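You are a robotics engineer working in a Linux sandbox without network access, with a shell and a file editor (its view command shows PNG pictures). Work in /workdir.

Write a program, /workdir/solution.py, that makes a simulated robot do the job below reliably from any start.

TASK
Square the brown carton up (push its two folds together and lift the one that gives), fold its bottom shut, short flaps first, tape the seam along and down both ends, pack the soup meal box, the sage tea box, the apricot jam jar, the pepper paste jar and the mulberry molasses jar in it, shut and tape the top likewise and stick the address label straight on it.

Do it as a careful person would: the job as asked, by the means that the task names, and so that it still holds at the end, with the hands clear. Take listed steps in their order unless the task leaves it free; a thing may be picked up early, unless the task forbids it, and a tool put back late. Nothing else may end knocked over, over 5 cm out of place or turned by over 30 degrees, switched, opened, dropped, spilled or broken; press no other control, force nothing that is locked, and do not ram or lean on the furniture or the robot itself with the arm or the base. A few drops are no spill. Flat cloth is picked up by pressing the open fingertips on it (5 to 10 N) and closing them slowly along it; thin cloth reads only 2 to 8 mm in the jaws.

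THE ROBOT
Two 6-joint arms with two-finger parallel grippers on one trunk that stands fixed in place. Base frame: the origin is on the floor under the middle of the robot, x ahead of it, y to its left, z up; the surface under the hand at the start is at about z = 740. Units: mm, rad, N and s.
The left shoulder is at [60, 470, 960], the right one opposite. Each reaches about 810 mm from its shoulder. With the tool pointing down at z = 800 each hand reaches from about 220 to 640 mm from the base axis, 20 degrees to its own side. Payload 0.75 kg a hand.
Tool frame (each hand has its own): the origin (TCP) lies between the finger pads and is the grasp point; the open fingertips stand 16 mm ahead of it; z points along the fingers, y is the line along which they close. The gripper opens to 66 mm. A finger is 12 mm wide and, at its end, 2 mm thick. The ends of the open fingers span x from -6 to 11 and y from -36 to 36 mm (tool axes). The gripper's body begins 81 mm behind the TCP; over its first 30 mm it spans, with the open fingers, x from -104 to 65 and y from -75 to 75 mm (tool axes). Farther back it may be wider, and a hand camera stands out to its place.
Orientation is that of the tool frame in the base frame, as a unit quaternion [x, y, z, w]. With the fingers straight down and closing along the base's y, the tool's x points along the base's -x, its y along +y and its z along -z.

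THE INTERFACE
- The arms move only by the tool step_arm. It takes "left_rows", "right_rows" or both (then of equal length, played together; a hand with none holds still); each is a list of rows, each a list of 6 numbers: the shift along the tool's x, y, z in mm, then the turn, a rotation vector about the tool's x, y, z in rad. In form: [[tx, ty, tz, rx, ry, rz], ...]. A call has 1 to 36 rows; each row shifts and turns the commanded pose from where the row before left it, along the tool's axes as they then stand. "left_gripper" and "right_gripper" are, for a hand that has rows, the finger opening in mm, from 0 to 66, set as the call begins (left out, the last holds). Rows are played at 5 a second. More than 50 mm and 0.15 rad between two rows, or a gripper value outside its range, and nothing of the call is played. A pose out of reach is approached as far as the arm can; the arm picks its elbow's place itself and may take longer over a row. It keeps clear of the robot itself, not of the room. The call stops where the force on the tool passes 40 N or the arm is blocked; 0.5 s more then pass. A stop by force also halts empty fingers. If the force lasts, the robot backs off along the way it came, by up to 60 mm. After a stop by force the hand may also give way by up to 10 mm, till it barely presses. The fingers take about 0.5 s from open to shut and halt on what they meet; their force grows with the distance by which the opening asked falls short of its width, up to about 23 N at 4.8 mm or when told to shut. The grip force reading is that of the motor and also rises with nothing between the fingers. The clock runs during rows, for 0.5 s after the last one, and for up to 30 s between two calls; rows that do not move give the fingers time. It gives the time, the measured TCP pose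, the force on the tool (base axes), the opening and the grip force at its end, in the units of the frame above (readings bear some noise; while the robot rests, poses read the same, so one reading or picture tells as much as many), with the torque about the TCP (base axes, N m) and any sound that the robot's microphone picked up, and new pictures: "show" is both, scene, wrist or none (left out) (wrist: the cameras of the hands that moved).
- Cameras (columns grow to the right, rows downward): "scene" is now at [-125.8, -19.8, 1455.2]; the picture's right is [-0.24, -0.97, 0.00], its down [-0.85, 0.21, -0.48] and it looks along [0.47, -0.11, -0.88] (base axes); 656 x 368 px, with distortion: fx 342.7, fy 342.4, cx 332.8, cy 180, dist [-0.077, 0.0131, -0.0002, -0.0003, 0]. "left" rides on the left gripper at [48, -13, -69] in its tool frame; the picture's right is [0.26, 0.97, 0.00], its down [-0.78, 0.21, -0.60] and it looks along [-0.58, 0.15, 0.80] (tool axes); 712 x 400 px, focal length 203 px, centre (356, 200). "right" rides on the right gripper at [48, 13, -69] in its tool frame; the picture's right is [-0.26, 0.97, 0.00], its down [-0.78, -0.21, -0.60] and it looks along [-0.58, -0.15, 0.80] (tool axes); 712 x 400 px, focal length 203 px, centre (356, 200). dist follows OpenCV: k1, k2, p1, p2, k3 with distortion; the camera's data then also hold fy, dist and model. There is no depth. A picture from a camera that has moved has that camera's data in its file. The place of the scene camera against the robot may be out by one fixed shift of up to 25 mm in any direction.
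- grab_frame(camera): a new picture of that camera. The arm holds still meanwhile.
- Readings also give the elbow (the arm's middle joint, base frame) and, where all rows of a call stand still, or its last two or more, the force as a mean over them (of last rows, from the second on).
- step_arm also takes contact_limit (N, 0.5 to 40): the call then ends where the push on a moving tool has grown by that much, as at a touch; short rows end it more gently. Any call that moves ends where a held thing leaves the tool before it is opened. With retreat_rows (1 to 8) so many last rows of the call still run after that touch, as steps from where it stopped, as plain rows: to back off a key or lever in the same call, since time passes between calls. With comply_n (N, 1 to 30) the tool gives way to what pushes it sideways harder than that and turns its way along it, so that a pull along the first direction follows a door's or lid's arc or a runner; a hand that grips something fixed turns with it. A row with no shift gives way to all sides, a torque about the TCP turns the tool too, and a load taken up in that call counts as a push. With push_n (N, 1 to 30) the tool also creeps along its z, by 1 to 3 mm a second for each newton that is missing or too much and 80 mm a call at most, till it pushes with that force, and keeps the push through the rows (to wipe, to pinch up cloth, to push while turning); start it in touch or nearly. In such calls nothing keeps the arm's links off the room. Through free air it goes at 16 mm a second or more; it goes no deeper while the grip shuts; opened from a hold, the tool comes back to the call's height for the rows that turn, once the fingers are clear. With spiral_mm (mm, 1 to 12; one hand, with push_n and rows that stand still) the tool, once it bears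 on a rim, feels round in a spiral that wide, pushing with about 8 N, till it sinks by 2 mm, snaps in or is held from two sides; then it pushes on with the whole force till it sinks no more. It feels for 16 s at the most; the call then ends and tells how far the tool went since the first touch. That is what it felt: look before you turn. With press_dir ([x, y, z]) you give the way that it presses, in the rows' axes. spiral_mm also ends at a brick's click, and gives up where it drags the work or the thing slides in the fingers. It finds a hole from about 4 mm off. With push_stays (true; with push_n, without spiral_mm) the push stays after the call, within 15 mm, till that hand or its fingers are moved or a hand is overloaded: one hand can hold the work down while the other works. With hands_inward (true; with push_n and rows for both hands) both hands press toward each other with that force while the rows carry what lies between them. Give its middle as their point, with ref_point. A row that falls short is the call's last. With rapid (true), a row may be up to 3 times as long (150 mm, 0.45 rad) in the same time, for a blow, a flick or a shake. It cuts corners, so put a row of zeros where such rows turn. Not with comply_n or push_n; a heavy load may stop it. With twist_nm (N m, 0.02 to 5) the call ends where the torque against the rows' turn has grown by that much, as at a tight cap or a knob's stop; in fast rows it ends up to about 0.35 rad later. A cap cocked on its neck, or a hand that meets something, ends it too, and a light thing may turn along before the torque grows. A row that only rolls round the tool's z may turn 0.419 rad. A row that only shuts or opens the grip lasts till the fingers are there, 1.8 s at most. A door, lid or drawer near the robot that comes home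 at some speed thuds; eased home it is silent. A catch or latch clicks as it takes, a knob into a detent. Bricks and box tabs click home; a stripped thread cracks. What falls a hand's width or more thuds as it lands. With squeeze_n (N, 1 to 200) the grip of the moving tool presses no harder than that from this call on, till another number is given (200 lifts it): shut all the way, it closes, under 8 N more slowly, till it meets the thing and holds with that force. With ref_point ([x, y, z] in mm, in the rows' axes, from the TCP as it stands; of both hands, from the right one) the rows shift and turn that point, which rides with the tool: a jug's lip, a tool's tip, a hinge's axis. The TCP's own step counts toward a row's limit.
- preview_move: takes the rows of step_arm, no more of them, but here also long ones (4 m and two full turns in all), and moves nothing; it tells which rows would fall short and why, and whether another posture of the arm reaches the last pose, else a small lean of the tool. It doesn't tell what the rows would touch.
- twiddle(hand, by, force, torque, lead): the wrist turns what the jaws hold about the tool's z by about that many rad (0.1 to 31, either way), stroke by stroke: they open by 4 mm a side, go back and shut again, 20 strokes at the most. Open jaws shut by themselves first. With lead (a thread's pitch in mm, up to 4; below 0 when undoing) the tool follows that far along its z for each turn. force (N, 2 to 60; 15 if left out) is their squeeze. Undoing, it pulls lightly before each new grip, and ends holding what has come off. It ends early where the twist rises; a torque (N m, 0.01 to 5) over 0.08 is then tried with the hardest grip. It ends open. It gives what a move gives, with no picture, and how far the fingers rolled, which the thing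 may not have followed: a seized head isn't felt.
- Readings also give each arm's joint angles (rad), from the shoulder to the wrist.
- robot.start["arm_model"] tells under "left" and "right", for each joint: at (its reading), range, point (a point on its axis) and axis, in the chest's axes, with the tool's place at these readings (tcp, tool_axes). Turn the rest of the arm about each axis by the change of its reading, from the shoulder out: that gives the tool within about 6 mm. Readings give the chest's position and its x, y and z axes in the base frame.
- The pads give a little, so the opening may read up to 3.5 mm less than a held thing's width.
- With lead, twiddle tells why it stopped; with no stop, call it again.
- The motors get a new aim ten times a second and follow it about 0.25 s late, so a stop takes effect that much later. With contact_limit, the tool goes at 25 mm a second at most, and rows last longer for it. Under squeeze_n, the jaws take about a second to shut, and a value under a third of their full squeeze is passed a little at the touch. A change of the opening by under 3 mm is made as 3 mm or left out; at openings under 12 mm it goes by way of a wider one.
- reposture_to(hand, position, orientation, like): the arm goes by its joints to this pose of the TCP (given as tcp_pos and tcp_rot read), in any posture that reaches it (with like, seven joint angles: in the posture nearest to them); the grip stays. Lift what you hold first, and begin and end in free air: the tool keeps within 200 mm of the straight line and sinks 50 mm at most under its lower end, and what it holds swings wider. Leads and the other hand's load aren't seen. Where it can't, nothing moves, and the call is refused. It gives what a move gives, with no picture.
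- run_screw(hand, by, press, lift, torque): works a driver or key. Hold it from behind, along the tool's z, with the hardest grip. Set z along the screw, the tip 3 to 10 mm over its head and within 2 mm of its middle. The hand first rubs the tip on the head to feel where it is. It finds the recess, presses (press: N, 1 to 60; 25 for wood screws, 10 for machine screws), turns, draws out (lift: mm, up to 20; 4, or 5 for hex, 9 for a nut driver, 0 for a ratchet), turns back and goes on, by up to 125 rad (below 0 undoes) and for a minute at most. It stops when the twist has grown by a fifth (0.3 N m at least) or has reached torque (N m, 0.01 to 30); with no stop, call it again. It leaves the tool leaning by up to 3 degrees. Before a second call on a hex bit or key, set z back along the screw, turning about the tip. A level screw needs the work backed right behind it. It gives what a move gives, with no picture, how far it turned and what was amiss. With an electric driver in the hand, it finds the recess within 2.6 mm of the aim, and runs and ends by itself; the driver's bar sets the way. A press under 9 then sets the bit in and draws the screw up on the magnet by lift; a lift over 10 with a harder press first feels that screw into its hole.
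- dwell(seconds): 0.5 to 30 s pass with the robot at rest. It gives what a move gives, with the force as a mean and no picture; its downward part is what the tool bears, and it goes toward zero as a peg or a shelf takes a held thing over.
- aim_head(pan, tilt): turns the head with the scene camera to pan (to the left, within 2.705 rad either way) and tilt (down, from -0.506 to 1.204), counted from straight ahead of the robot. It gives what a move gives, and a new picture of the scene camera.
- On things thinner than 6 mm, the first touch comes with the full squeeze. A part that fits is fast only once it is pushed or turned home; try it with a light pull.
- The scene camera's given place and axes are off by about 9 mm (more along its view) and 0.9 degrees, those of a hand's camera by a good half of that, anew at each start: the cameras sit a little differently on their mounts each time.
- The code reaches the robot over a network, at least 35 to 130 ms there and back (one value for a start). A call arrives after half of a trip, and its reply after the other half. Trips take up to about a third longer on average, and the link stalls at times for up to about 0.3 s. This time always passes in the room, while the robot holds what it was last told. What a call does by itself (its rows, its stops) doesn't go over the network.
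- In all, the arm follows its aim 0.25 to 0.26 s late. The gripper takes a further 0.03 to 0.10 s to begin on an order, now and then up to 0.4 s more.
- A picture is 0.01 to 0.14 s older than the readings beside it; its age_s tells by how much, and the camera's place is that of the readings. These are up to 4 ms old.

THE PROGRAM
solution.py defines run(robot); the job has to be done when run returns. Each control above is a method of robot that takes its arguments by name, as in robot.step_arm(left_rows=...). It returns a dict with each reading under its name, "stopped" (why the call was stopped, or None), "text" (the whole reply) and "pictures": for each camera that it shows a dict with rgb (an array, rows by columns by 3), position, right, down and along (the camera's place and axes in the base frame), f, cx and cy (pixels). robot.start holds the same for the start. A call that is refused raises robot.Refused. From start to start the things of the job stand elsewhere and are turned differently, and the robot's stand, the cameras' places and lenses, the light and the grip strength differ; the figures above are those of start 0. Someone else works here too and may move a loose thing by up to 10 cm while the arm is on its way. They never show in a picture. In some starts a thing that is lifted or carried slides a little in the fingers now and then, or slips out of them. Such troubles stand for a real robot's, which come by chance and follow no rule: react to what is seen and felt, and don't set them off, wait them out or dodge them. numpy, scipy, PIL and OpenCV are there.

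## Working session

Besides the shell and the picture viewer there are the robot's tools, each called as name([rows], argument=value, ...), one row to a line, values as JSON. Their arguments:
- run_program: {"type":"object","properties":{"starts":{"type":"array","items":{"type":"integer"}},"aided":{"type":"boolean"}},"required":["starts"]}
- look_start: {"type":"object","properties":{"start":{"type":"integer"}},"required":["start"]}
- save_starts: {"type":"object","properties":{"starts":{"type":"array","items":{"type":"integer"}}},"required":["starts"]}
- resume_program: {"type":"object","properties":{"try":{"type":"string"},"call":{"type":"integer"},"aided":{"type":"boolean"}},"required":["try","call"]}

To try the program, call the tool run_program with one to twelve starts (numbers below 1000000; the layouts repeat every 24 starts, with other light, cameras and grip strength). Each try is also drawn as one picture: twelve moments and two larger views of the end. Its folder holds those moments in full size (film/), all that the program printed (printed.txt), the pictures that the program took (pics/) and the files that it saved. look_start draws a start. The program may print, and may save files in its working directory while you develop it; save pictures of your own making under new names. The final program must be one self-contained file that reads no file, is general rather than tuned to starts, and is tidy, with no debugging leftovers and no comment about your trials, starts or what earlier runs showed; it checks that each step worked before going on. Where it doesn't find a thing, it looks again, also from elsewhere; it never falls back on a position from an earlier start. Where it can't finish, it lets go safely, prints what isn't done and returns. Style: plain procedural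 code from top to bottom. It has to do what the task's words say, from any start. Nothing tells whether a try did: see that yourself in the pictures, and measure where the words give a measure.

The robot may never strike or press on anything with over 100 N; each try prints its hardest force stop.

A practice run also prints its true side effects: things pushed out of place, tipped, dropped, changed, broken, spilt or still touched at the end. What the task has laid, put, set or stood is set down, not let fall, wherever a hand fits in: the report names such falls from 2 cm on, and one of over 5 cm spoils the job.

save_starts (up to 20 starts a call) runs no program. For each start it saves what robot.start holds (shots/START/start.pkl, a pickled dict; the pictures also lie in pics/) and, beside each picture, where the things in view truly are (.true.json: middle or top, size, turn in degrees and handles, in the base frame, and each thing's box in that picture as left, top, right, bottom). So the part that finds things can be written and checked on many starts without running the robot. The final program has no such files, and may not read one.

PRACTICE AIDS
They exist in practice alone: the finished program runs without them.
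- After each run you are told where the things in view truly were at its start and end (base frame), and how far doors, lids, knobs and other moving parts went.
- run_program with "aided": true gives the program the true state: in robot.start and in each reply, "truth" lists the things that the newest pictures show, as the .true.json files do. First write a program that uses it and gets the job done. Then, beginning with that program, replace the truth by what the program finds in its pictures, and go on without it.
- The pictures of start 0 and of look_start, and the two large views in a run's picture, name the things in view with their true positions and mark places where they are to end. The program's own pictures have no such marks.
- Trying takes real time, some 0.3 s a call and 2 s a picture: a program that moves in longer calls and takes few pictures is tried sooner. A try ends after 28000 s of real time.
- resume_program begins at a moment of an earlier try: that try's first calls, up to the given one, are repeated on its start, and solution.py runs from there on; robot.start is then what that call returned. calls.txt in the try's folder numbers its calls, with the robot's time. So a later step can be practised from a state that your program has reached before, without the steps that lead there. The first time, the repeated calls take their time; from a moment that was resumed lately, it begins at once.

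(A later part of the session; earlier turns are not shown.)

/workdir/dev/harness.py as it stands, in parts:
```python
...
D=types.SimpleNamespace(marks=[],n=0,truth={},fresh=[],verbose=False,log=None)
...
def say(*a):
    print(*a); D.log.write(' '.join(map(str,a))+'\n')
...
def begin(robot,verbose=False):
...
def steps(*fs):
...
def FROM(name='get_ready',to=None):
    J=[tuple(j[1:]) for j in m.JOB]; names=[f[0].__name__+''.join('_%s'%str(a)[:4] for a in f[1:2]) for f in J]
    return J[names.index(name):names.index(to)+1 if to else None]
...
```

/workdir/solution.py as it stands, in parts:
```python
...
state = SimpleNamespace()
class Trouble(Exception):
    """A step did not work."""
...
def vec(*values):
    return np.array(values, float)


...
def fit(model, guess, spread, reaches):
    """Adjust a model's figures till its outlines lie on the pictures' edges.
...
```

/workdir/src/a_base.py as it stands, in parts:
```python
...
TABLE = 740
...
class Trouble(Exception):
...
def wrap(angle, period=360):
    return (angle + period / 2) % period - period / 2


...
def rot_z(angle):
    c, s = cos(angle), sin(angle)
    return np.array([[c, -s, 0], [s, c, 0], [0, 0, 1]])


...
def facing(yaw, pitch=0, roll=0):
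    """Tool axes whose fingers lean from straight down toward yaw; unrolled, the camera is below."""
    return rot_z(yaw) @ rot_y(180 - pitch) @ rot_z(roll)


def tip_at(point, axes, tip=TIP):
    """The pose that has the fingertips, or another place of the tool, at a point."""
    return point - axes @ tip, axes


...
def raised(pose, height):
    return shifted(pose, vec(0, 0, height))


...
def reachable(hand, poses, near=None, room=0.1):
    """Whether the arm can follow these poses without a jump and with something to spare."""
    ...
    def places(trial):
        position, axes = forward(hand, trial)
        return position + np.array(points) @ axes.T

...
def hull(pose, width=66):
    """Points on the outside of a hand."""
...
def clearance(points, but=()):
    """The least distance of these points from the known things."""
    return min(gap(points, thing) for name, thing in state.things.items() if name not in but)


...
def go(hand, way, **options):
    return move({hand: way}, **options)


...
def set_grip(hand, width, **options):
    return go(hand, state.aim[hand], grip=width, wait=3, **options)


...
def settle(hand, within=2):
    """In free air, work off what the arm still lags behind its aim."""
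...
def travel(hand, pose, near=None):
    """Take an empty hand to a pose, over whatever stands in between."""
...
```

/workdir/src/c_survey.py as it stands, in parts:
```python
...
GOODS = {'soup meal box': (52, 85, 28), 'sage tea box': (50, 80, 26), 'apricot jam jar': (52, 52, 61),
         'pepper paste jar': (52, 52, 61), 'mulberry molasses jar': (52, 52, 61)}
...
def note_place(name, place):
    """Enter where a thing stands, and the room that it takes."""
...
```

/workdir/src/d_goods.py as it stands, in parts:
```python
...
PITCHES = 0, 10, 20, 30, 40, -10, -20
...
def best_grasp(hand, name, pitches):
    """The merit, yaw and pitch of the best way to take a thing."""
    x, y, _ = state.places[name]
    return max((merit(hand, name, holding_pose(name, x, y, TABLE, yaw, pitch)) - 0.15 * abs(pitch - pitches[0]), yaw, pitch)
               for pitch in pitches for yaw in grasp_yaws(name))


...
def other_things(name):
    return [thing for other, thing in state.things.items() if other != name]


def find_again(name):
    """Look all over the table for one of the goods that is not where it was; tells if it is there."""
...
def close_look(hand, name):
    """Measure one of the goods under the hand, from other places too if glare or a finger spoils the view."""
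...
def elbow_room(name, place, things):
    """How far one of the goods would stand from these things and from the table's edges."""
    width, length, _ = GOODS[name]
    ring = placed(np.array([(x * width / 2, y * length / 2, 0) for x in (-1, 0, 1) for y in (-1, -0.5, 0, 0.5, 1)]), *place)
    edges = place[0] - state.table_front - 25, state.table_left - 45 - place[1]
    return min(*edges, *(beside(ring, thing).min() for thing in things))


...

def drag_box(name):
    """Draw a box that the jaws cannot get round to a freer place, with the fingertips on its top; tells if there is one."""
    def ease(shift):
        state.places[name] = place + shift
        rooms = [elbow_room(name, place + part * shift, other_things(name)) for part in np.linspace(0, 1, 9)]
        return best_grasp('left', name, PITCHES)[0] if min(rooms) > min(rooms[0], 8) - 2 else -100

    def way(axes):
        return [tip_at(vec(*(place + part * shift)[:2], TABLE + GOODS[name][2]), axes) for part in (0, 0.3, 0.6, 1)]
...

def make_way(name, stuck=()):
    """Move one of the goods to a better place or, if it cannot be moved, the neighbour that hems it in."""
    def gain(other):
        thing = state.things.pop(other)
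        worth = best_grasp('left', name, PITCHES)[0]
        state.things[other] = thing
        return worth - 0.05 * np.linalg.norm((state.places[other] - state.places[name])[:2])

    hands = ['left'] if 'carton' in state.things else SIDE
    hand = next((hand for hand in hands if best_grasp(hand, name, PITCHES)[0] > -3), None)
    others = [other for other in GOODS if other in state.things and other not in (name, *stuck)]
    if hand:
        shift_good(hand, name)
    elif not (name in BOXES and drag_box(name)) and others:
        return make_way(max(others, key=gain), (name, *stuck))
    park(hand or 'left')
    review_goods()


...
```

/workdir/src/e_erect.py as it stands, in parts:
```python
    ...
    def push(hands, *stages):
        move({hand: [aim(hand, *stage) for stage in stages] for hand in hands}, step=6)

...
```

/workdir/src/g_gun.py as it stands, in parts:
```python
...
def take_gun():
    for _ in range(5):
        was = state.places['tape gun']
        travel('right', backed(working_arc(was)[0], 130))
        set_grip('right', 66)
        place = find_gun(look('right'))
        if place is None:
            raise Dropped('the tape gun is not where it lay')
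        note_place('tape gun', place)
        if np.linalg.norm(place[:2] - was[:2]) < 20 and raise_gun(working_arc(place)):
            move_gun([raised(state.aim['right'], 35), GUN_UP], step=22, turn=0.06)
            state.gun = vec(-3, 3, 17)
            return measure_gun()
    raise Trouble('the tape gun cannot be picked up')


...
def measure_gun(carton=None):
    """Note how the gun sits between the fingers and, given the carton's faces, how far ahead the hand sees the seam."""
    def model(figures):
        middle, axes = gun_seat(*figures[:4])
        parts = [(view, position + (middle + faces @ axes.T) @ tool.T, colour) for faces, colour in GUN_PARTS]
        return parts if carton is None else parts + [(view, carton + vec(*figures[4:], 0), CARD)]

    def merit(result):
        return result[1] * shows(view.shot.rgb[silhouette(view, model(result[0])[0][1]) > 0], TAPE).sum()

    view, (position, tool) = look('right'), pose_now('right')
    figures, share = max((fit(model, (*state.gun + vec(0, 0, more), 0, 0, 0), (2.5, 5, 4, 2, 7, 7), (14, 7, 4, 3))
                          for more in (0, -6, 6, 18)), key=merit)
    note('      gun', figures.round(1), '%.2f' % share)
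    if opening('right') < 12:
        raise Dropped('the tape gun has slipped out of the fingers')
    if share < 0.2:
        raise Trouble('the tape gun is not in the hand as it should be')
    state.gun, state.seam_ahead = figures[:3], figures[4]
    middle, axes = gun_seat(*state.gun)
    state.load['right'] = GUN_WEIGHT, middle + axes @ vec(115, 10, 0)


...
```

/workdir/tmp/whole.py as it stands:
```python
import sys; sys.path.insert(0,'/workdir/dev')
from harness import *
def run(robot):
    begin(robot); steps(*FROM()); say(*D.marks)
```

View /workdir/tmp/m.png

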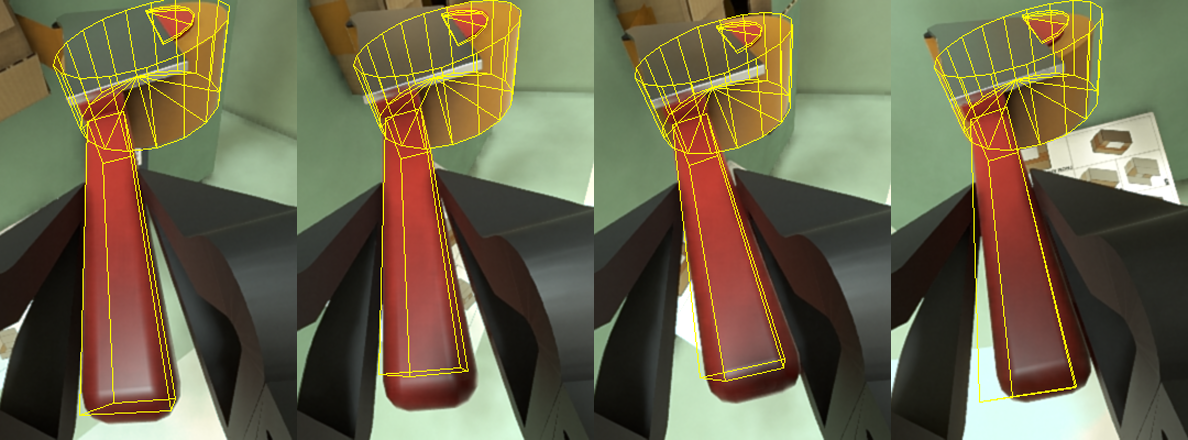

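```bash
cd /workdir; ls runs/173_start12/pics | tail -24 | grep png | tr '\n' ' '; tail -32 runs/173_start12/calls.txt | cut -c1-150; cat runs/173_start12/printed.txt; grep -h "^      gun " runs/1[5-7]*/log.txt | awk '{print $NF}' | sort -n | awk '{a[NR]=$1} END{print NR, a[1],a[int(NR*0.01)],a[int(NR*0.03)],a[int(NR*0.1)],a[int(NR*0.5)]}'
```

```text
556_scene.png 590_scene.png 591_scene.png 595_right.png 605_right.png 606_scene.png 611_scene.png 615_right.png 619_right.png 629_right.png 634_right.png 640_right.png 573 1170.5 s grab_frame
574 1175.7 s step_arm
575 1177.9 s step_arm
576 1178.9 s dwell
577 1179.0 s grab_frame
578 1183.5 s step_arm
579 1184.8 s step_arm
580 1192.7 s step_arm
581 1195.5 s step_arm
582 1200.0 s step_arm
583 1202.5 s step_arm
584 1206.3 s step_arm
585 1207.5 s step_arm
586 1208.6 s dwell
587 1208.7 s grab_frame
588 1212.3 s step_arm
589 1213.8 s step_arm
590 1215.0 s step_arm
591 1216.1 s dwell
592 1216.2 s grab_frame
593 1218.8 s step_arm
594 1221.2 s step_arm
595 1225.2 s step_arm
596 1226.2 s dwell
597 1226.3 s grab_frame
598 1229.8 s step_arm
599 1237.6 s step_arm
600 1239.2 s step_arm
601 1240.5 s step_arm
602 1241.9 s step_arm
603 1243.5 s reposture_to
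604 1245.5 s step_arm
Stopped: the tape gun is not in the hand as it should be. Not done: tape the top, stick the label on.
289 0.22 0.23 0.30 0.35 0.52
```

```bash
cd /workdir; python3 - <<'E'
p='src/g_gun.py'; s=open(p).read()
s=s.replace("""    figures, share = max((fit(model, (*state.gun + vec(0, 0, more), 0, 0, 0), (2.5, 5, 4, 2, 7, 7), (14, 7, 4, 3))
                          for more in (0, -6, 6, 18)), key=merit)
""","""    figures, share = max((fit(model, (*state.gun + vec(0, 0, more), lean, 0, 0), (2.5, 5, 4, 2, 7, 7), (14, 7, 4, 3))
                          for more, lean in ((0, 0), (-6, 0), (6, 0), (18, 0), (0, -6))), key=merit)
""")
s=s.replace("""    if share < 0.2:
        raise Trouble('the tape gun is not in the hand as it should be')
    state.gun, state.seam_ahead = figures[:3], figures[4]
""","""    if share < 0.06:
        raise Trouble('the tape gun is not in the hand as it should be')
    if share > 0.2:
        state.gun, state.seam_ahead = figures[:3], figures[4]
""")
s=s.replace("            state.gun = vec(-3, 3, 17)\n","            state.gun, state.seam_ahead = vec(-3, 3, 17), 0\n")
open(p,'w').write(s)
E
python3 dev/lint.py; cp tmp/whole.py solution.py
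```

```text
unused []
state never set set() | long lines 0 | size 97133 lines 2089
```

run_program(starts=[14,16,12], aided=true)

```text
start 14: the program ran to its end; ended at 395 s after 263 calls; force stops 0; side effects: none; picture: runs/174_start14/film.png
truly, at the start (base frame, mm): brown carton middle [438.0, -266.0, 742.0], turned -70.0 degrees; soup meal box middle [443.0, -70.0, 754.0], turned -4.0 degrees; brown carton inside top [396.0, -281.0, 818.0], turned -70.0 degrees; sage tea box middle [420.0, 81.0, 753.0], turned 11.0 degrees; apricot jam jar middle [321.0, -96.0, 770.0], turned -81.0 degrees; pepper paste jar middle [320.0, 182.0, 770.0], turned 177.0 degrees; mulberry molasses jar middle [325.0, -11.0, 770.0], turned -1.0 degrees; address label middle [582.0, -34.0, 815.0], turned -75.0 degrees; brown carton front bottom flap middle [354.0, -296.0, 742.0], turned to 0.0 degrees (shut 90.0, open 0.0); brown carton back bottom flap middle [405.0, -437.0, 751.0], turned to 0.0 degrees (shut 90.0, open 0.0); brown carton left bottom flap middle [346.0, -261.0, 748.0], turned to 0.0 degrees (shut 90.0, open 0.0); brown carton back wall middle [489.0, -406.0, 751.0], turned to 178.0 degrees (shut 90.0, open 0.0); brown carton left wall middle [426.0, -233.0, 748.0], turned to 2.0 degrees (shut 90.0, open 0.0); brown carton front top flap middle [521.0, -235.0, 742.0], turned to 0.0 degrees (shut 90.0, open 0.0); brown carton back top flap middle [572.0, -376.0, 751.0], turned to 0.0 degrees (shut 90.0, open 0.0); brown carton left top flap middle [506.0, -204.0, 748.0], turned to 0.0 degrees (shut 90.0, open 0.0)
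truly, at the end (base frame, mm): soup meal box middle [497.0, -4.0, 754.0], turned -2.0 degrees; brown carton inside top [396.0, -281.0, 818.0], turned -70.0 degrees; sage tea box middle [397.0, 285.0, 753.0], turned 61.0 degrees; apricot jam jar middle [577.0, 210.0, 770.0], turned -111.0 degrees; pepper paste jar middle [577.0, 285.0, 770.0], turned 132.0 degrees; mulberry molasses jar middle [496.0, 284.0, 770.0], turned 75.0 degrees; address label middle [582.0, -34.0, 815.0], turned -75.0 degrees; brown carton back bottom flap middle [405.0, -437.0, 751.0], turned to 0.0 degrees (shut 90.0, open 0.0); red tape gun middle [464.0, -656.0, 769.0], turned 10.0 degrees; brown carton front bottom flap middle [354.0, -296.0, 742.0], turned to 0.0 degrees (shut 90.0, open 0.0); brown carton back wall middle [489.0, -406.0, 751.0], turned to 178.0 degrees (shut 90.0, open 0.0); brown carton left bottom flap middle [346.0, -261.0, 748.0], turned to 0.0 degrees (shut 90.0, open 0.0)
truly, parts that move: brown carton front bottom flap turns from 90 (shut) to 0 (open) degrees: 0 at the start, 0 to 0 on the way, 0 at the end; brown carton back bottom flap turns from 90 (shut) to 0 (open) degrees: 0 at the start, 0 to 0 on the way, 0 at the end; brown carton left bottom flap turns from 90 (shut) to 0 (open) degrees: 0 at the start, 0 to 0 on the way, 0 at the end; brown carton back wall turns from 90 (shut) to 0 (open) degrees: 178 at the start, 178 to 178 on the way, 178 at the end; brown carton left wall turns from 90 (shut) to 0 (open) degrees: 2 at the start, 2 to 2 on the way, 2 at the end; brown carton front top flap turns from 90 (shut) to 0 (open) degrees: 0 at the start, 0 to 0 on the way, 0 at the end; brown carton back top flap turns from 90 (shut) to 0 (open) degrees: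 0 at the start, 0 to 0 on the way, 0 at the end; brown carton left top flap turns from 90 (shut) to 0 (open) degrees: 0 at the start, 0 to 0 on the way, 0 at the end
FAILED clear_goods Trouble('the goods cannot be moved out of the way') [('clear_goods', 255)]
get_ready 3 calibrate 48 survey 49 failed 262

start 16: the program ran to its end; ended at 1364 s after 677 calls; force stops 0; side effects: none; picture: runs/174_start16/film.png
truly, at the start (base frame, mm): brown carton middle [445.0, -275.0, 742.0], turned -90.0 degrees; soup meal box middle [455.0, -85.0, 754.0], turned -90.0 degrees; brown carton inside top [400.0, -275.0, 818.0], turned -90.0 degrees; sage tea box middle [452.0, 31.0, 753.0], turned 57.0 degrees; apricot jam jar middle [340.0, -100.0, 770.0], turned -90.0 degrees; pepper paste jar middle [334.0, 30.0, 770.0], turned -124.0 degrees; mulberry molasses jar middle [317.0, 144.0, 770.0], turned 124.0 degrees; address label middle [570.0, -65.0, 815.0], turned -90.0 degrees; brown carton back wall middle [445.0, -425.0, 751.0], turned to 178.0 degrees (shut 90.0, open 0.0); brown carton back top flap middle [534.0, -425.0, 751.0], turned to 0.0 degrees (shut 90.0, open 0.0); brown carton left wall middle [445.0, -240.0, 748.0], turned to 2.0 degrees (shut 90.0, open 0.0); brown carton back bottom flap middle [356.0, -425.0, 751.0], turned to 0.0 degrees (shut 90.0, open 0.0); brown carton front top flap middle [534.0, -275.0, 742.0], turned to 0.0 degrees (shut 90.0, open 0.0); brown carton left top flap middle [530.0, -240.0, 748.0], turned to 0.0 degrees (shut 90.0, open 0.0); brown carton front bottom flap middle [356.0, -275.0, 742.0], turned to 0.0 degrees (shut 90.0, open 0.0); brown carton left bottom flap middle [360.0, -240.0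, 748.0], turned to 0.0 degrees (shut 90.0, open 0.0)
truly, at the end (base frame, mm): brown carton middle [420.0, -68.0, 792.0], turned -90.0 degrees; address label middle [369.0, -60.0, 845.0], turned 178.0 degrees; red tape gun middle [471.0, -657.0, 769.0], turned 10.0 degrees
truly, parts that move: brown carton back wall turns from 90 (shut) to 0 (open) degrees: 178 at the start, 45 to 178 on the way, 90.1 at the end; brown carton back top flap turns from 90 (shut) to 0 (open) degrees: 0 at the start, -95.1 to 90.3 on the way, 90.3 at the end; brown carton left wall turns from 90 (shut) to 0 (open) degrees: 2 at the start, 2 to 135.1 on the way, 89.9 at the end; brown carton back bottom flap turns from 90 (shut) to 0 (open) degrees: 0 at the start, -16.5 to 90.3 on the way, 90 at the end; brown carton front top flap turns from 90 (shut) to 0 (open) degrees: 0 at the start, -95.9 to 90.3 on the way, 90.1 at the end; brown carton left top flap turns from 90 (shut) to 0 (open) degrees: 0 at the start, -102.9 to 104.9 on the way, 90 at the end; brown carton front bottom flap turns from 90 (shut) to 0 (open) degrees: 0 at the start, 0 to 90.3 on the way, 90 at the end; brown carton left bottom flap turns from 90 (shut) to 0 (open) degrees: 0 at the start, 0 to 103.3 on the way, 89.7 at the end
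#232 fold_short_flaps.both l[ 303 -112  939] F[-1  0  5] w35 r[ 308 -276  941] F[-2  1  1] w35 STOP stopped in row 4 (right hand): the held thing left the tool; the comma
#518 fold_short_flaps.both l[300 -97 859] F[0 2 2] w26 r[ 302 -263  860] F[-1 -2  1] w25 STOP stopped in row 4 (right hand): the held thing left the tool; the comma
get_ready 3 calibrate 49 survey 50 clear_goods 149 square_up 210 stand_bottom_up 222 fold_shut 264 tape 330 turn_over 348 stand_top_up 360 spread_flaps 382 pack 403 pack 423 pack 444 pack 468 pack 488 slide_carton 495 fold_shut 548 tape 615 stick_label 675

start 12: the program ran to its end; ended at 1330 s after 670 calls; force stops 0; side effects: none; picture: runs/174_start12/film.png
truly, at the start (base frame, mm): brown carton middle [430.0, -223.0, 742.0], turned -91.0 degrees; soup meal box middle [451.0, -33.0, 754.0], turned 159.0 degrees; brown carton inside top [386.0, -222.0, 818.0], turned -91.0 degrees; sage tea box middle [456.0, 110.0, 753.0], turned 160.0 degrees; apricot jam jar middle [351.0, -38.0, 770.0], turned 0.0 degrees; pepper paste jar middle [353.0, 60.0, 770.0], turned -68.0 degrees; mulberry molasses jar middle [355.0, 193.0, 770.0], turned -38.0 degrees; address label middle [607.0, 32.0, 815.0], turned -100.0 degrees; brown carton left bottom flap middle [346.0, -186.0, 748.0], turned to 0.0 degrees (shut 90.0, open 0.0); brown carton front bottom flap middle [341.0, -222.0, 742.0], turned to 0.0 degrees (shut 90.0, open 0.0); brown carton left wall middle [431.0, -188.0, 748.0], turned to 2.0 degrees (shut 90.0, open 0.0); brown carton back bottom flap middle [339.0, -371.0, 751.0], turned to 0.0 degrees (shut 90.0, open 0.0); brown carton left top flap middle [516.0, -189.0, 748.0], turned to 0.0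 degrees (shut 90.0, open 0.0); brown carton front top flap middle [519.0, -224.0, 742.0], turned to 0.0 degrees (shut 90.0, open 0.0); brown carton back wall middle [428.0, -373.0, 751.0], turned to 178.0 degrees (shut 90.0, open 0.0); label feeder middle [632.0, 27.0, 777.0], turned -100.0 degrees
truly, at the end (base frame, mm): brown carton middle [435.0, -177.0, 792.0], turned -88.0 degrees; address label middle [389.0, -177.0, 845.0], turned -178.0 degrees; brown carton right top flap middle [361.0, -254.0, 839.0], turned to 90.0 degrees (shut 90.0, open 0.0); brown carton right wall middle [362.0, -292.0, 792.0], turned to 89.8 degrees (shut 90.0, open 0.0); red tape gun middle [472.0, -606.0, 769.0], turned 10.0 degrees; brown carton back top flap middle [320.0, -181.0, 843.0], turned to 90.3 degrees (shut 90.0, open 0.0)
truly, parts that move: brown carton left bottom flap turns from 90 (shut) to 0 (open) degrees: 0 at the start, 0 to 105.8 on the way, 89.7 at the end; brown carton front bottom flap turns from 90 (shut) to 0 (open) degrees: 0 at the start, 0 to 90.3 on the way, 90 at the end; brown carton left wall turns from 90 (shut) to 0 (open) degrees: 2 at the start, 2 to 135.1 on the way, 89.8 at the end; brown carton back bottom flap turns from 90 (shut) to 0 (open) degrees: 0 at the start, -16.6 to 90.3 on the way, 90 at the end; brown carton left top flap turns from 90 (shut) to 0 (open) degrees: 0 at the start, -104.6 to 103.2 on the way, 90 at the end; brown carton front top flap turns from 90 (shut) to 0 (open) degrees: 0 at the start, -100.8 to 90.3 on the way, 90.3 at the end; brown carton back wall turns from 90 (shut) to 0 (open) degrees: 178 at the start, 45 to 178 on the way, 90.2 at the end; brown carton back top flap turns from 90 (shut)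 to 0 (open) degrees: 0 at the start, -96 to 90.3 on the way, 90.3 at the end
#239 fold_short_flaps.both l[ 309 -111  938] F[-1  2  1] w35 r[ 308 -274  943] F[-1 -1  1] w34 STOP stopped in row 4 (right hand): the held thing left the tool; the comma
#242 fold_short_flaps.both l[ 311 -111  934] F[-1  4  1] w25 r[ 310 -276  937] F[-2 -2  1] w28 STOP stopped in row 4 (left hand): the held thing left the tool; the comman
#520 fold_short_flaps.both l[306 -95 859] F[-1  3  2] w26 r[ 308 -261  863] F[-3 -3  2] w26 STOP stopped in row 4 (right hand): the held thing left the tool; the comma
get_ready 3 calibrate 48 survey 49 clear_goods 161 square_up 217 stand_bottom_up 229 fold_shut 272 tape 338 turn_over 356 stand_top_up 368 spread_flaps 390 pack 409 pack 429 pack 448 pack 467 pack 490 slide_carton 497 fold_shut 550 tape 616 stick_label 667
```

```bash
cd /workdir; ./lg 174_start14 survey | grep -v "lag\|dwell" | cut -c1-110 | awk '/pick_up.set_grip|set_down.set_grip|review|drag|find_again|make_way/' | head -60; ls runs/174_start14/im | tail -12 | tr '\n' ' '
```

```text
 review soup meal box [418. 44. -3.] [497. -3. -3.]
 review soup meal box [408. -1. -2.] [497. -3. -3.]
 review soup meal box [408. -1. -2.] [497. -3. -3.]
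 review soup meal box [406. -1. -2.] [497. -3. -4.]
 review soup meal box [408. -1. -2.] [497. -3. -3.]
 review soup meal box [421. -2. -1.] [497. -3. -4.]
 review soup meal box [407. -1. -3.] [497. -3. -3.]
 review soup meal box [408. -1. -3.] [497. -3. -3.]
 review soup meal box [407. -0. -2.] [497. -2. -3.]
239l.pkl 239l.png 247s.pkl 247s.png 251l.pkl 251l.png 254l.pkl 254l.png 262s.pkl 262s.png 263s.pkl 263s.png 
```

View /workdir/runs/174_start14/im/263s.png

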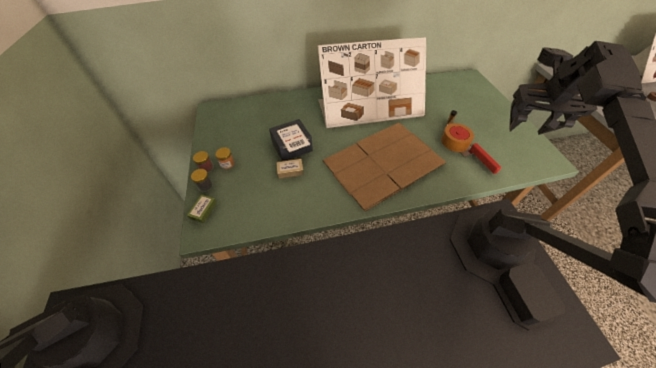

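```bash
cd /workdir; sed -n '/^#13[0-9] /,/^#175 /p' runs/174_start14/log.txt | cut -c1-130 | grep -v "^#.*look" | head -70; grep -n "^def touch_down" -A22 src/a_base.py;  grep -n "^def pressing" -A16 src/a_base.py
```

```text
      lag [-2 -3 -1]
#135 make_way.drag_box l[484  -1 838] F[-6 10  1] w0
      lag [0 0 0]
#136 drag_box.touch_down l[485   0 800] F[-4  6  2] w0
      lag [1 1 0]
#137 drag_box.touch_down l[485   0 789] F[-6  8  4] w0
      lag [ 1  1 -1]
#138 drag_box.touch_down l[488  -4 783] F[ 0 -1  0] w0 STOP stopped in row 8 (left hand): the force on the tool changed by as much
      lag [0 0 0]
#139 make_way.drag_box l[401  45 771] F[ 3 -6 -5] w0
      lag [ 1 -4  0]
#140 make_way.drag_box l[402  42 863] F[ 0  0 -3] w0
      lag [ 0 -2  1]
#141 travel.swing l[ 230  540 1081] F[ 3 -1  3] w0
      review soup meal box [418.  44.  -3.] [497.  -3.  -3.]
#143 travel.swing l[483  -4 877] F[-5  9  1] w0
#144 drag_box.set_grip l[483  -5 878] F[1 0 0] w66
      lag [-2 -2  0]
      lag [-3 -3  0]
#150 make_way.drag_box l[487   2 837] F[-5  9  2] w0
      lag [ 1  2 -2]
#151 drag_box.touch_down l[487  -1 803] F[-2  3  3] w0
      lag [1 0 2]
#152 touch_down.settle l[487  -1 800] F[-2  3  3] w0
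      lag [1 0 0]
#153 drag_box.touch_down l[487   1 789] F[-5  8  3] w0
      lag [ 1  2 -2]
#154 drag_box.touch_down l[491  -4 784] F[ 1 -1  0] w0 STOP stopped in row 8 (left hand): the force on the tool changed by as much
      lag [0 0 0]
#155 make_way.drag_box l[389  -3 772] F[ 4 -9 -6] w0
      lag [ 2 -4  0]
#156 make_way.drag_box l[389  -7 866] F[ 2 -3 -3] w0
      lag [ 0 -4  4]
#157 travel.swing l[ 229  540 1080] F[ 2 -1  3] w0
      review soup meal box [408.  -1.  -2.] [497.  -3.  -3.]
#159 travel.swing l[482  -6 879] F[-4 10  2] w0
#160 drag_box.set_grip l[482  -6 879] F[ 0  1 -1] w66
      lag [-3 -3  1]
      lag [-4 -1  0]
#166 make_way.drag_box l[485   2 837] F[-6  8  2] w0
      lag [ 0  3 -1]
#167 drag_box.touch_down l[487   1 800] F[-5  7  3] w0
      lag [1 1 0]
#168 drag_box.touch_down l[487   1 789] F[-5  9  4] w0
      lag [ 1  1 -1]
#169 drag_box.touch_down l[491  -4 783] F[ 1 -1 -1] w0 STOP stopped in row 9 (left hand): the force on the tool changed by as much
      lag [0 0 0]
#170 make_way.drag_box l[389  -2 771] F[ 4 -9 -6] w0
      lag [ 2 -3  0]
#171 make_way.drag_box l[387  -5 861] F[ 0  0 -3] w0
      lag [-1 -3  0]
#172 travel.swing l[ 229  540 1081] F[ 3 -1  3] w0
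      review soup meal box [408.  -1.  -2.] [497.  -3.  -3.]
#174 travel.swing l[481  -6 879] F[-6  8  2] w0
#175 drag_box.set_grip l[481  -5 878] F[0 0 0] w66
335:def touch_down(hand, pose, force=6):
336-    """Lower a hand onto what lies under it at about this pose; tells how much higher that was."""
337-    go(hand, raised(pose, 22), step=15)
338-    settle(hand)
339-    go(hand, raised(pose, 12), step=4)
340-    if not go(hand, raised(pose, -25), step=3, contact_limit=force):
341-        raise Trouble(f'the {hand} hand found nothing to bear on')
342-    return pose_now(hand)[0][2] - pose[0][2]
343-
344-
345-def settle(hand, within=2):
346-    """In free air, work off what the arm still lags behind its aim."""
347-    for _ in range(3):
348-        if np.abs(state.aim[hand][0] - pose_now(hand)[0]).max() < within:
349-            break
350-        short = inverse(hand, state.aim[hand], joints_now(hand)) - joints_now(hand)
351-        state.trim[hand] = state.trim[hand] + np.clip(short, -0.02, 0.02) * (short * state.senses[hand] > 0)
352-        state.senses[hand] = np.where(np.abs(short) > 0.002, np.sign(short), state.senses[hand])
353-        go(hand, state.aim[hand], wait=1)
354-
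355-
356-def swing(hand, joints, halvings=3):
357-    """Go to these joint angles, all joints together."""
197:def pressing(hand, pose, force, point=TIP):
198-    """The aim under which the soft arm, standing at pose, exerts a force at a point of the tool."""
199-    joints = inverse(hand, pose, joints_now(hand))
200-    if joints is None:
201-        raise Trouble(f'a place is out of the {hand} arm\'s reach')
202-    return forward(hand, joints + levers(hand, joints, point)[0] @ force / STIFFNESS)
203-
204-
205-def order_for(hand, joints, senses):
206-    """The joint readings to ask for so that the joints, turning in these senses, get to these true angles."""
207-    tool, wrist, load = levers(hand, joints, (0, 0, 0), (0, 0, -HAND), state.load[hand][1])[..., 2]
208-    sag = -(TOOL_SAG * tool + WRIST_SAG * wrist + state.load[hand][0] * load / STIFFNESS)
209-    return joints - state.errors[hand][:6] + state.trim[hand] - sag + senses * (PLAY + 0.45 * np.abs(sag))
210-
211-
212-# ---------------------------------------------------------------- keeping clear
213-
```

```bash
cd /workdir; sed -n '/^def facing/,/^def shoulder/p;/^# ---.*keeping clear/,/^# ---.*mov/p' src/a_base.py | head -110; sed -n '/^def go(/,/^def touch_down/p' src/a_base.py
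```

```text
def facing(yaw, pitch=0, roll=0):
    """Tool axes whose fingers lean from straight down toward yaw; unrolled, the camera is below."""
    return rot_z(yaw) @ rot_y(180 - pitch) @ rot_z(roll)


def tip_at(point, axes, tip=TIP):
    """The pose that has the fingertips, or another place of the tool, at a point."""
    return point - axes @ tip, axes


def shifted(pose, by):
    return pose[0] + by, pose[1]


def raised(pose, height):
    return shifted(pose, vec(0, 0, height))


def backed(pose, by):
    return shifted(pose, -by * pose[1][:, 2])


def between(a, b, part):
    return a[0] + part * (b[0] - a[0]), a[1] @ matrix_of(part * turn_of(a[1].T @ b[1]))


# ---------------------------------------------------------------- the arms

def shoulder(hand):
# ---------------------------------------------------------------- keeping clear

def hull(pose, width=66):
    """Points on the outside of a hand."""
    half = width / 2
    points = [(x * (6 + 24 * t), y * (half + 3 + 29 * t), 16 - 82 * t)
              for t in np.linspace(0, 1, 5) for x in (-1, 0, 1) for y in (-1, 1)]
    points += itertools.product((-22, 22), range(-75, 76, 25), (-81, -110))
    points += [(x, y, z) for x, z in ((45, -66), (68, -78), (72, -105)) for y in (-35, 0, 35)]
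    points += itertools.product((-60, -104), (-15, 15), (-86, -125))
    points += itertools.product((-40, 40), (-40, 40), (-150, -200, -240))
    return pose[0] + np.array(points) @ pose[1].T


def block(middle, yaw, half, top):
    """An upright block on the table."""
    return SimpleNamespace(middle=vec(*middle[:2], 0), yaw=yaw, half=vec(*half), top=top)


def beside(points, thing):
    """How far points lie from a block, seen from above."""
    return (np.abs((points - thing.middle) @ rot_z(thing.yaw))[..., :2] - thing.half).max(-1)


def gap(points, thing):
    return np.maximum(beside(points, thing), points[:, 2] - thing.top).min()


def clearance(points, but=()):
    """The least distance of these points from the known things."""
    return min(gap(points, thing) for name, thing in state.things.items() if name not in but)


# ---------------------------------------------------------------- moving
def go(hand, way, **options):
    return move({hand: way}, **options)


def nudge(hand, by, **options):
    return go(hand, shifted(state.aim[hand], vec(*by)), **options)


def set_grip(hand, width, **options):
    return go(hand, state.aim[hand], grip=width, wait=3, **options)


def touch_down(hand, pose, force=6):
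```

```bash
cd /workdir; python3 - <<'E'
p='src/d_goods.py'; s=open(p).read()
a=s.index('def drag_box'); b=s.index('def make_way')
s=s[:a]+'''def push_box(name):
    """Push a box that the jaws cannot get round to a freer place with the shut fingers; tells if there is one."""
    def moved(side, length):
        return place + length * rot_z(place[2] + side)[:, 0]

    def ease(side, length):
        state.places[name] = moved(side, length)
        worth = best_grasp('left', name, PITCHES)[0]
        state.places[name] = place
        rooms = [elbow_room(name, moved(side, part), other_things(name)) for part in np.linspace(0, length, 9)]
        return worth if min(rooms) > min(rooms[0], 8) - 8 else -100

    def way(side, length, axes):
        behind = GOODS[name][side // 90 % 2] / 2 + 28
        return [tip_at(vec(*moved(side, along - behind)[:2], TABLE + height), axes) for along, height in
                ((0, 125), (0, 13), (length / 2, 13), (length + 17, 13), (length + 5, 16), (length + 5, 125))]

    def room(*push):
        poses = way(*push)
        if not reachable('left', poses):
            return -100
        return min(15, clearance(hull(poses[1], 0)), *(clearance(hull(pose, 0), [name]) for pose in poses))

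    place = state.places[name]
    eases = {shift: ease(*shift) for shift in itertools.product(range(0, 360, 90), (50, 90, 130))}
    leans = [facing(yaw, pitch) for pitch in (10, 30, 50) for yaw in (-30, -60, 0, -90, 30, -120, 60)]
    pushes = [(min(eases[shift], 12) + room(*shift, axes), *shift, axes) for shift in eases if eases[shift] > -3 for axes in leans]
    _, *push = max(pushes, key=lambda entry: entry[0], default=[None])
    if not push or room(*push) < 0:
        return False
    travel('left', way(*push)[0])
    set_grip('left', 66)
    seen = close_look('left', name)
    if seen is None:
        find_again(name)
    elif np.linalg.norm(seen[:2] - place[:2]) > 20:
        note_place(name, seen)
    else:
        place = vec(*seen[:2], place[2] + wrap(seen[2] - place[2], 180))
        poses = way(*push)
        go('left', raised(poses[1], 30), grip=0, step=15)
        settle('left')
        go('left', poses[1:4], step=8)
        go('left', poses[4:], step=15)
        note_place(name, moved(*push[:2]))
    return True


'''+s[b:]
s=s.replace('drag_box(name)','push_box(name)')
open(p,'w').write(s)
E
python3 dev/lint.py; grep -n "review soup" -B14 runs/174_start14/log.txt | head -20 | cut -c1-100; cat > solution.py <<'E'
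import sys; sys.path.insert(0,'/workdir/dev')
from harness import *
def run(robot):
    begin(robot); steps(*FROM('clear_goods','square_up')); say(*D.marks)
E
```

```text
unused []
state never set set() | long lines 1 | size 97606 lines 2101
191-#135 make_way.drag_box l[484  -1 838] F[-6 10  1] w0
192-      lag [0 0 0]
193-#136 drag_box.touch_down l[485   0 800] F[-4  6  2] w0
194-      lag [1 1 0]
195-#137 drag_box.touch_down l[485   0 789] F[-6  8  4] w0
196-      lag [ 1  1 -1]
197-#138 drag_box.touch_down l[488  -4 783] F[ 0 -1  0] w0 STOP stopped in row 8 (left hand): the fo
198-      lag [0 0 0]
199-#139 make_way.drag_box l[401  45 771] F[ 3 -6 -5] w0
200-      lag [ 1 -4  0]
201-#140 make_way.drag_box l[402  42 863] F[ 0  0 -3] w0
202-      lag [ 0 -2  1]
203-#141 travel.swing l[ 230  540 1081] F[ 3 -1  3] w0
204-#142 review_goods.look C[438, -266, 742] y-70 t0 bW178
205:      review soup meal box [418.  44.  -3.] [497.  -3.  -3.]
--
217-#151 drag_box.touch_down l[487  -1 803] F[-2  3  3] w0
218-      lag [1 0 2]
219-#152 touch_down.settle l[487  -1 800] F[-2  3  3] w0
220-      lag [1 0 0]
```

resume_program(try="runs/174_start14", call=49, aided=true)

```text
start 14: the program ran to its end; ended at 374 s after 175 calls; force stops 0; side effects: none; picture: runs/175_start14/film.png
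truly, at the start (base frame, mm): brown carton middle [438.0, -266.0, 742.0], turned -70.0 degrees; soup meal box middle [443.0, -70.0, 754.0], turned -4.0 degrees; brown carton inside top [396.0, -281.0, 818.0], turned -70.0 degrees; sage tea box middle [420.0, 81.0, 753.0], turned 11.0 degrees; apricot jam jar middle [321.0, -96.0, 770.0], turned -81.0 degrees; pepper paste jar middle [320.0, 182.0, 770.0], turned 177.0 degrees; mulberry molasses jar middle [325.0, -11.0, 770.0], turned -1.0 degrees; address label middle [582.0, -34.0, 815.0], turned -75.0 degrees; brown carton front bottom flap middle [354.0, -296.0, 742.0], turned to 0.0 degrees (shut 90.0, open 0.0); brown carton back bottom flap middle [405.0, -437.0, 751.0], turned to 0.0 degrees (shut 90.0, open 0.0); brown carton left bottom flap middle [346.0, -261.0, 748.0], turned to 0.0 degrees (shut 90.0, open 0.0); brown carton back wall middle [489.0, -406.0, 751.0], turned to 178.0 degrees (shut 90.0, open 0.0); brown carton left wall middle [426.0, -233.0, 748.0], turned to 2.0 degrees (shut 90.0, open 0.0); brown carton front top flap middle [521.0, -235.0, 742.0], turned to 0.0 degrees (shut 90.0, open 0.0); brown carton back top flap middle [572.0, -376.0, 751.0], turned to 0.0 degrees (shut 90.0, open 0.0); brown carton left top flap middle [506.0, -204.0, 748.0], turned to 0.0 degrees (shut 90.0, open 0.0)
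truly, at the end (base frame, mm): brown carton middle [321.0, -272.0, 742.0], turned -88.0 degrees; soup meal box middle [297.0, 285.0, 754.0], turned -91.0 degrees; brown carton inside top [277.0, -274.0, 818.0], turned -88.0 degrees; sage tea box middle [397.0, 285.0, 753.0], turned 61.0 degrees; apricot jam jar middle [575.0, 208.0, 770.0], turned -112.0 degrees; pepper paste jar middle [577.0, 284.0, 770.0], turned 132.0 degrees; mulberry molasses jar middle [498.0, 284.0, 770.0], turned 75.0 degrees; address label middle [582.0, -34.0, 815.0], turned -75.0 degrees; brown carton right bottom flap middle [241.0, -384.0, 818.0], turned to -0.0 degrees (shut 90.0, open 0.0); brown carton right wall middle [325.0, -380.0, 819.0], turned to 92.7 degrees (shut 90.0, open 0.0); brown carton back bottom flap middle [232.0, -268.0, 895.0], turned to 0.0 degrees (shut 90.0, open 0.0); brown carton back wall middle [321.0, -265.0, 895.0], turned to 87.3 degrees (shut 90.0, open 0.0); brown carton right top flap middle [410.0, -377.0, 818.0], turned to -0.0 degrees (shut 90.0, open 0.0); brown carton back top flap middle [410.0, -262.0, 895.0], turned to 0.0 degrees (shut 90.0, open 0.0); red tape gun middle [464.0, -656.0, 769.0], turned 10.0 degrees; brown carton front bottom flap middle [233.0, -276.0, 742.0], turned to 0.1 degrees (shut 90.0, open 0.0)
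truly, parts that move: brown carton front bottom flap turns from 90 (shut) to 0 (open) degrees: 0 at the start, 0 to 0.1 on the way, 0.1 at the end; brown carton back bottom flap turns from 90 (shut) to 0 (open) degrees: 0 at the start, 0 to 0 on the way, 0 at the end; brown carton left bottom flap turns from 90 (shut) to 0 (open) degrees: 0 at the start, 0 to 0 on the way, 0 at the end; brown carton back wall turns from 90 (shut) to 0 (open) degrees: 178 at the start, 45 to 178 on the way, 87.3 at the end; brown carton left wall turns from 90 (shut) to 0 (open) degrees: 2 at the start, 2 to 135.1 on the way, 93.4 at the end; brown carton front top flap turns from 90 (shut) to 0 (open) degrees: 0 at the start, 0 to 0.5 on the way, 0.5 at the end; brown carton back top flap turns from 90 (shut) to 0 (open) degrees: 0 at the start, 0 to 0 on the way, 0 at the end; brown carton left top flap turns from 90 (shut) to 0 (open) degrees: 0 at the start, 0 to 0 on the way, 0 at the end
clear_goods 171 square_up 224
```

```bash
cd /workdir; grep -n "push_box\|review" runs/175_start14/log.txt | cut -c1-130 | tail -16; awk 'length>130{print FILENAME": "FNR": "length}' src/*.py; grep -n "long" dev/lint.py | head -3
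```

```text
114:#116 review_goods.look C[438, -266, 742] y-70 t0 bW178
134:#130 review_goods.look C[438, -266, 742] y-70 t0 bW178
136:#132 push_box.set_grip l[484 -71 876] F[0 1 1] w66
140:#135 push_box.close_look l[442 -47 856] F[ 5 -8 -4] w66
144:#138 make_way.push_box l[481 -64 792] F[-6  8  4] w0
146:#139 make_way.push_box l[485  41 762] F[ 4 -6 -5] w0
148:#140 make_way.push_box l[487  31 877] F[ 2 -1 -3] w0
151:#142 review_goods.look C[438, -266, 742] y-70 t0 bW178
152:      review soup meal box [500.  90.  -2.] [529.  69. -37.]
154:#144 push_box.set_grip l[568  40 879] F[-7  6  0] w66
158:#147 push_box.close_look l[545  89 877] F[ 8 -6 -1] w66
162:#150 make_way.push_box l[568  47 796] F[-10   8   2] w0
164:#151 make_way.push_box l[514  87 769] F[ 8 -6 -3] w0
166:#152 make_way.push_box l[525  81 878] F[ 0  0 -4] w0
169:#154 review_goods.look C[438, -266, 742] y-70 t0 bW178
198:#171 review_goods.look C[438, -266, 742] y-70 t0 bW178
src/d_goods.py: 213: 131
18:print('state never set',setn-st,'| long lines',sum(len(l)>130 for l in src.split('\n')),'| size',len(src),'lines',src.count('\n'))
```

```bash
cd /workdir; python3 - <<'E'
p='src/d_goods.py'; s=open(p).read()
s=s.replace("""    pushes = [(min(eases[shift], 12) + room(*shift, axes), *shift, axes) for shift in eases if eases[shift] > -3 for axes in leans]
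    _, *push = max(pushes, key=lambda entry: entry[0], default=[None])
    if not push or room(*push) < 0:
""","""    pushes = [(*shift, axes) for shift in eases if eases[shift] > -3 for axes in leans]
    push = max(pushes, key=lambda push: min(eases[push[:2]], 12) + 2 * room(*push), default=None)
    if push is None or room(*push) < 0:
""")
open(p,'w').write(s)
E
python3 dev/lint.py; cp tmp/whole.py solution.py
```

```text
unused []
state never set set() | long lines 0 | size 97593 lines 2101
```

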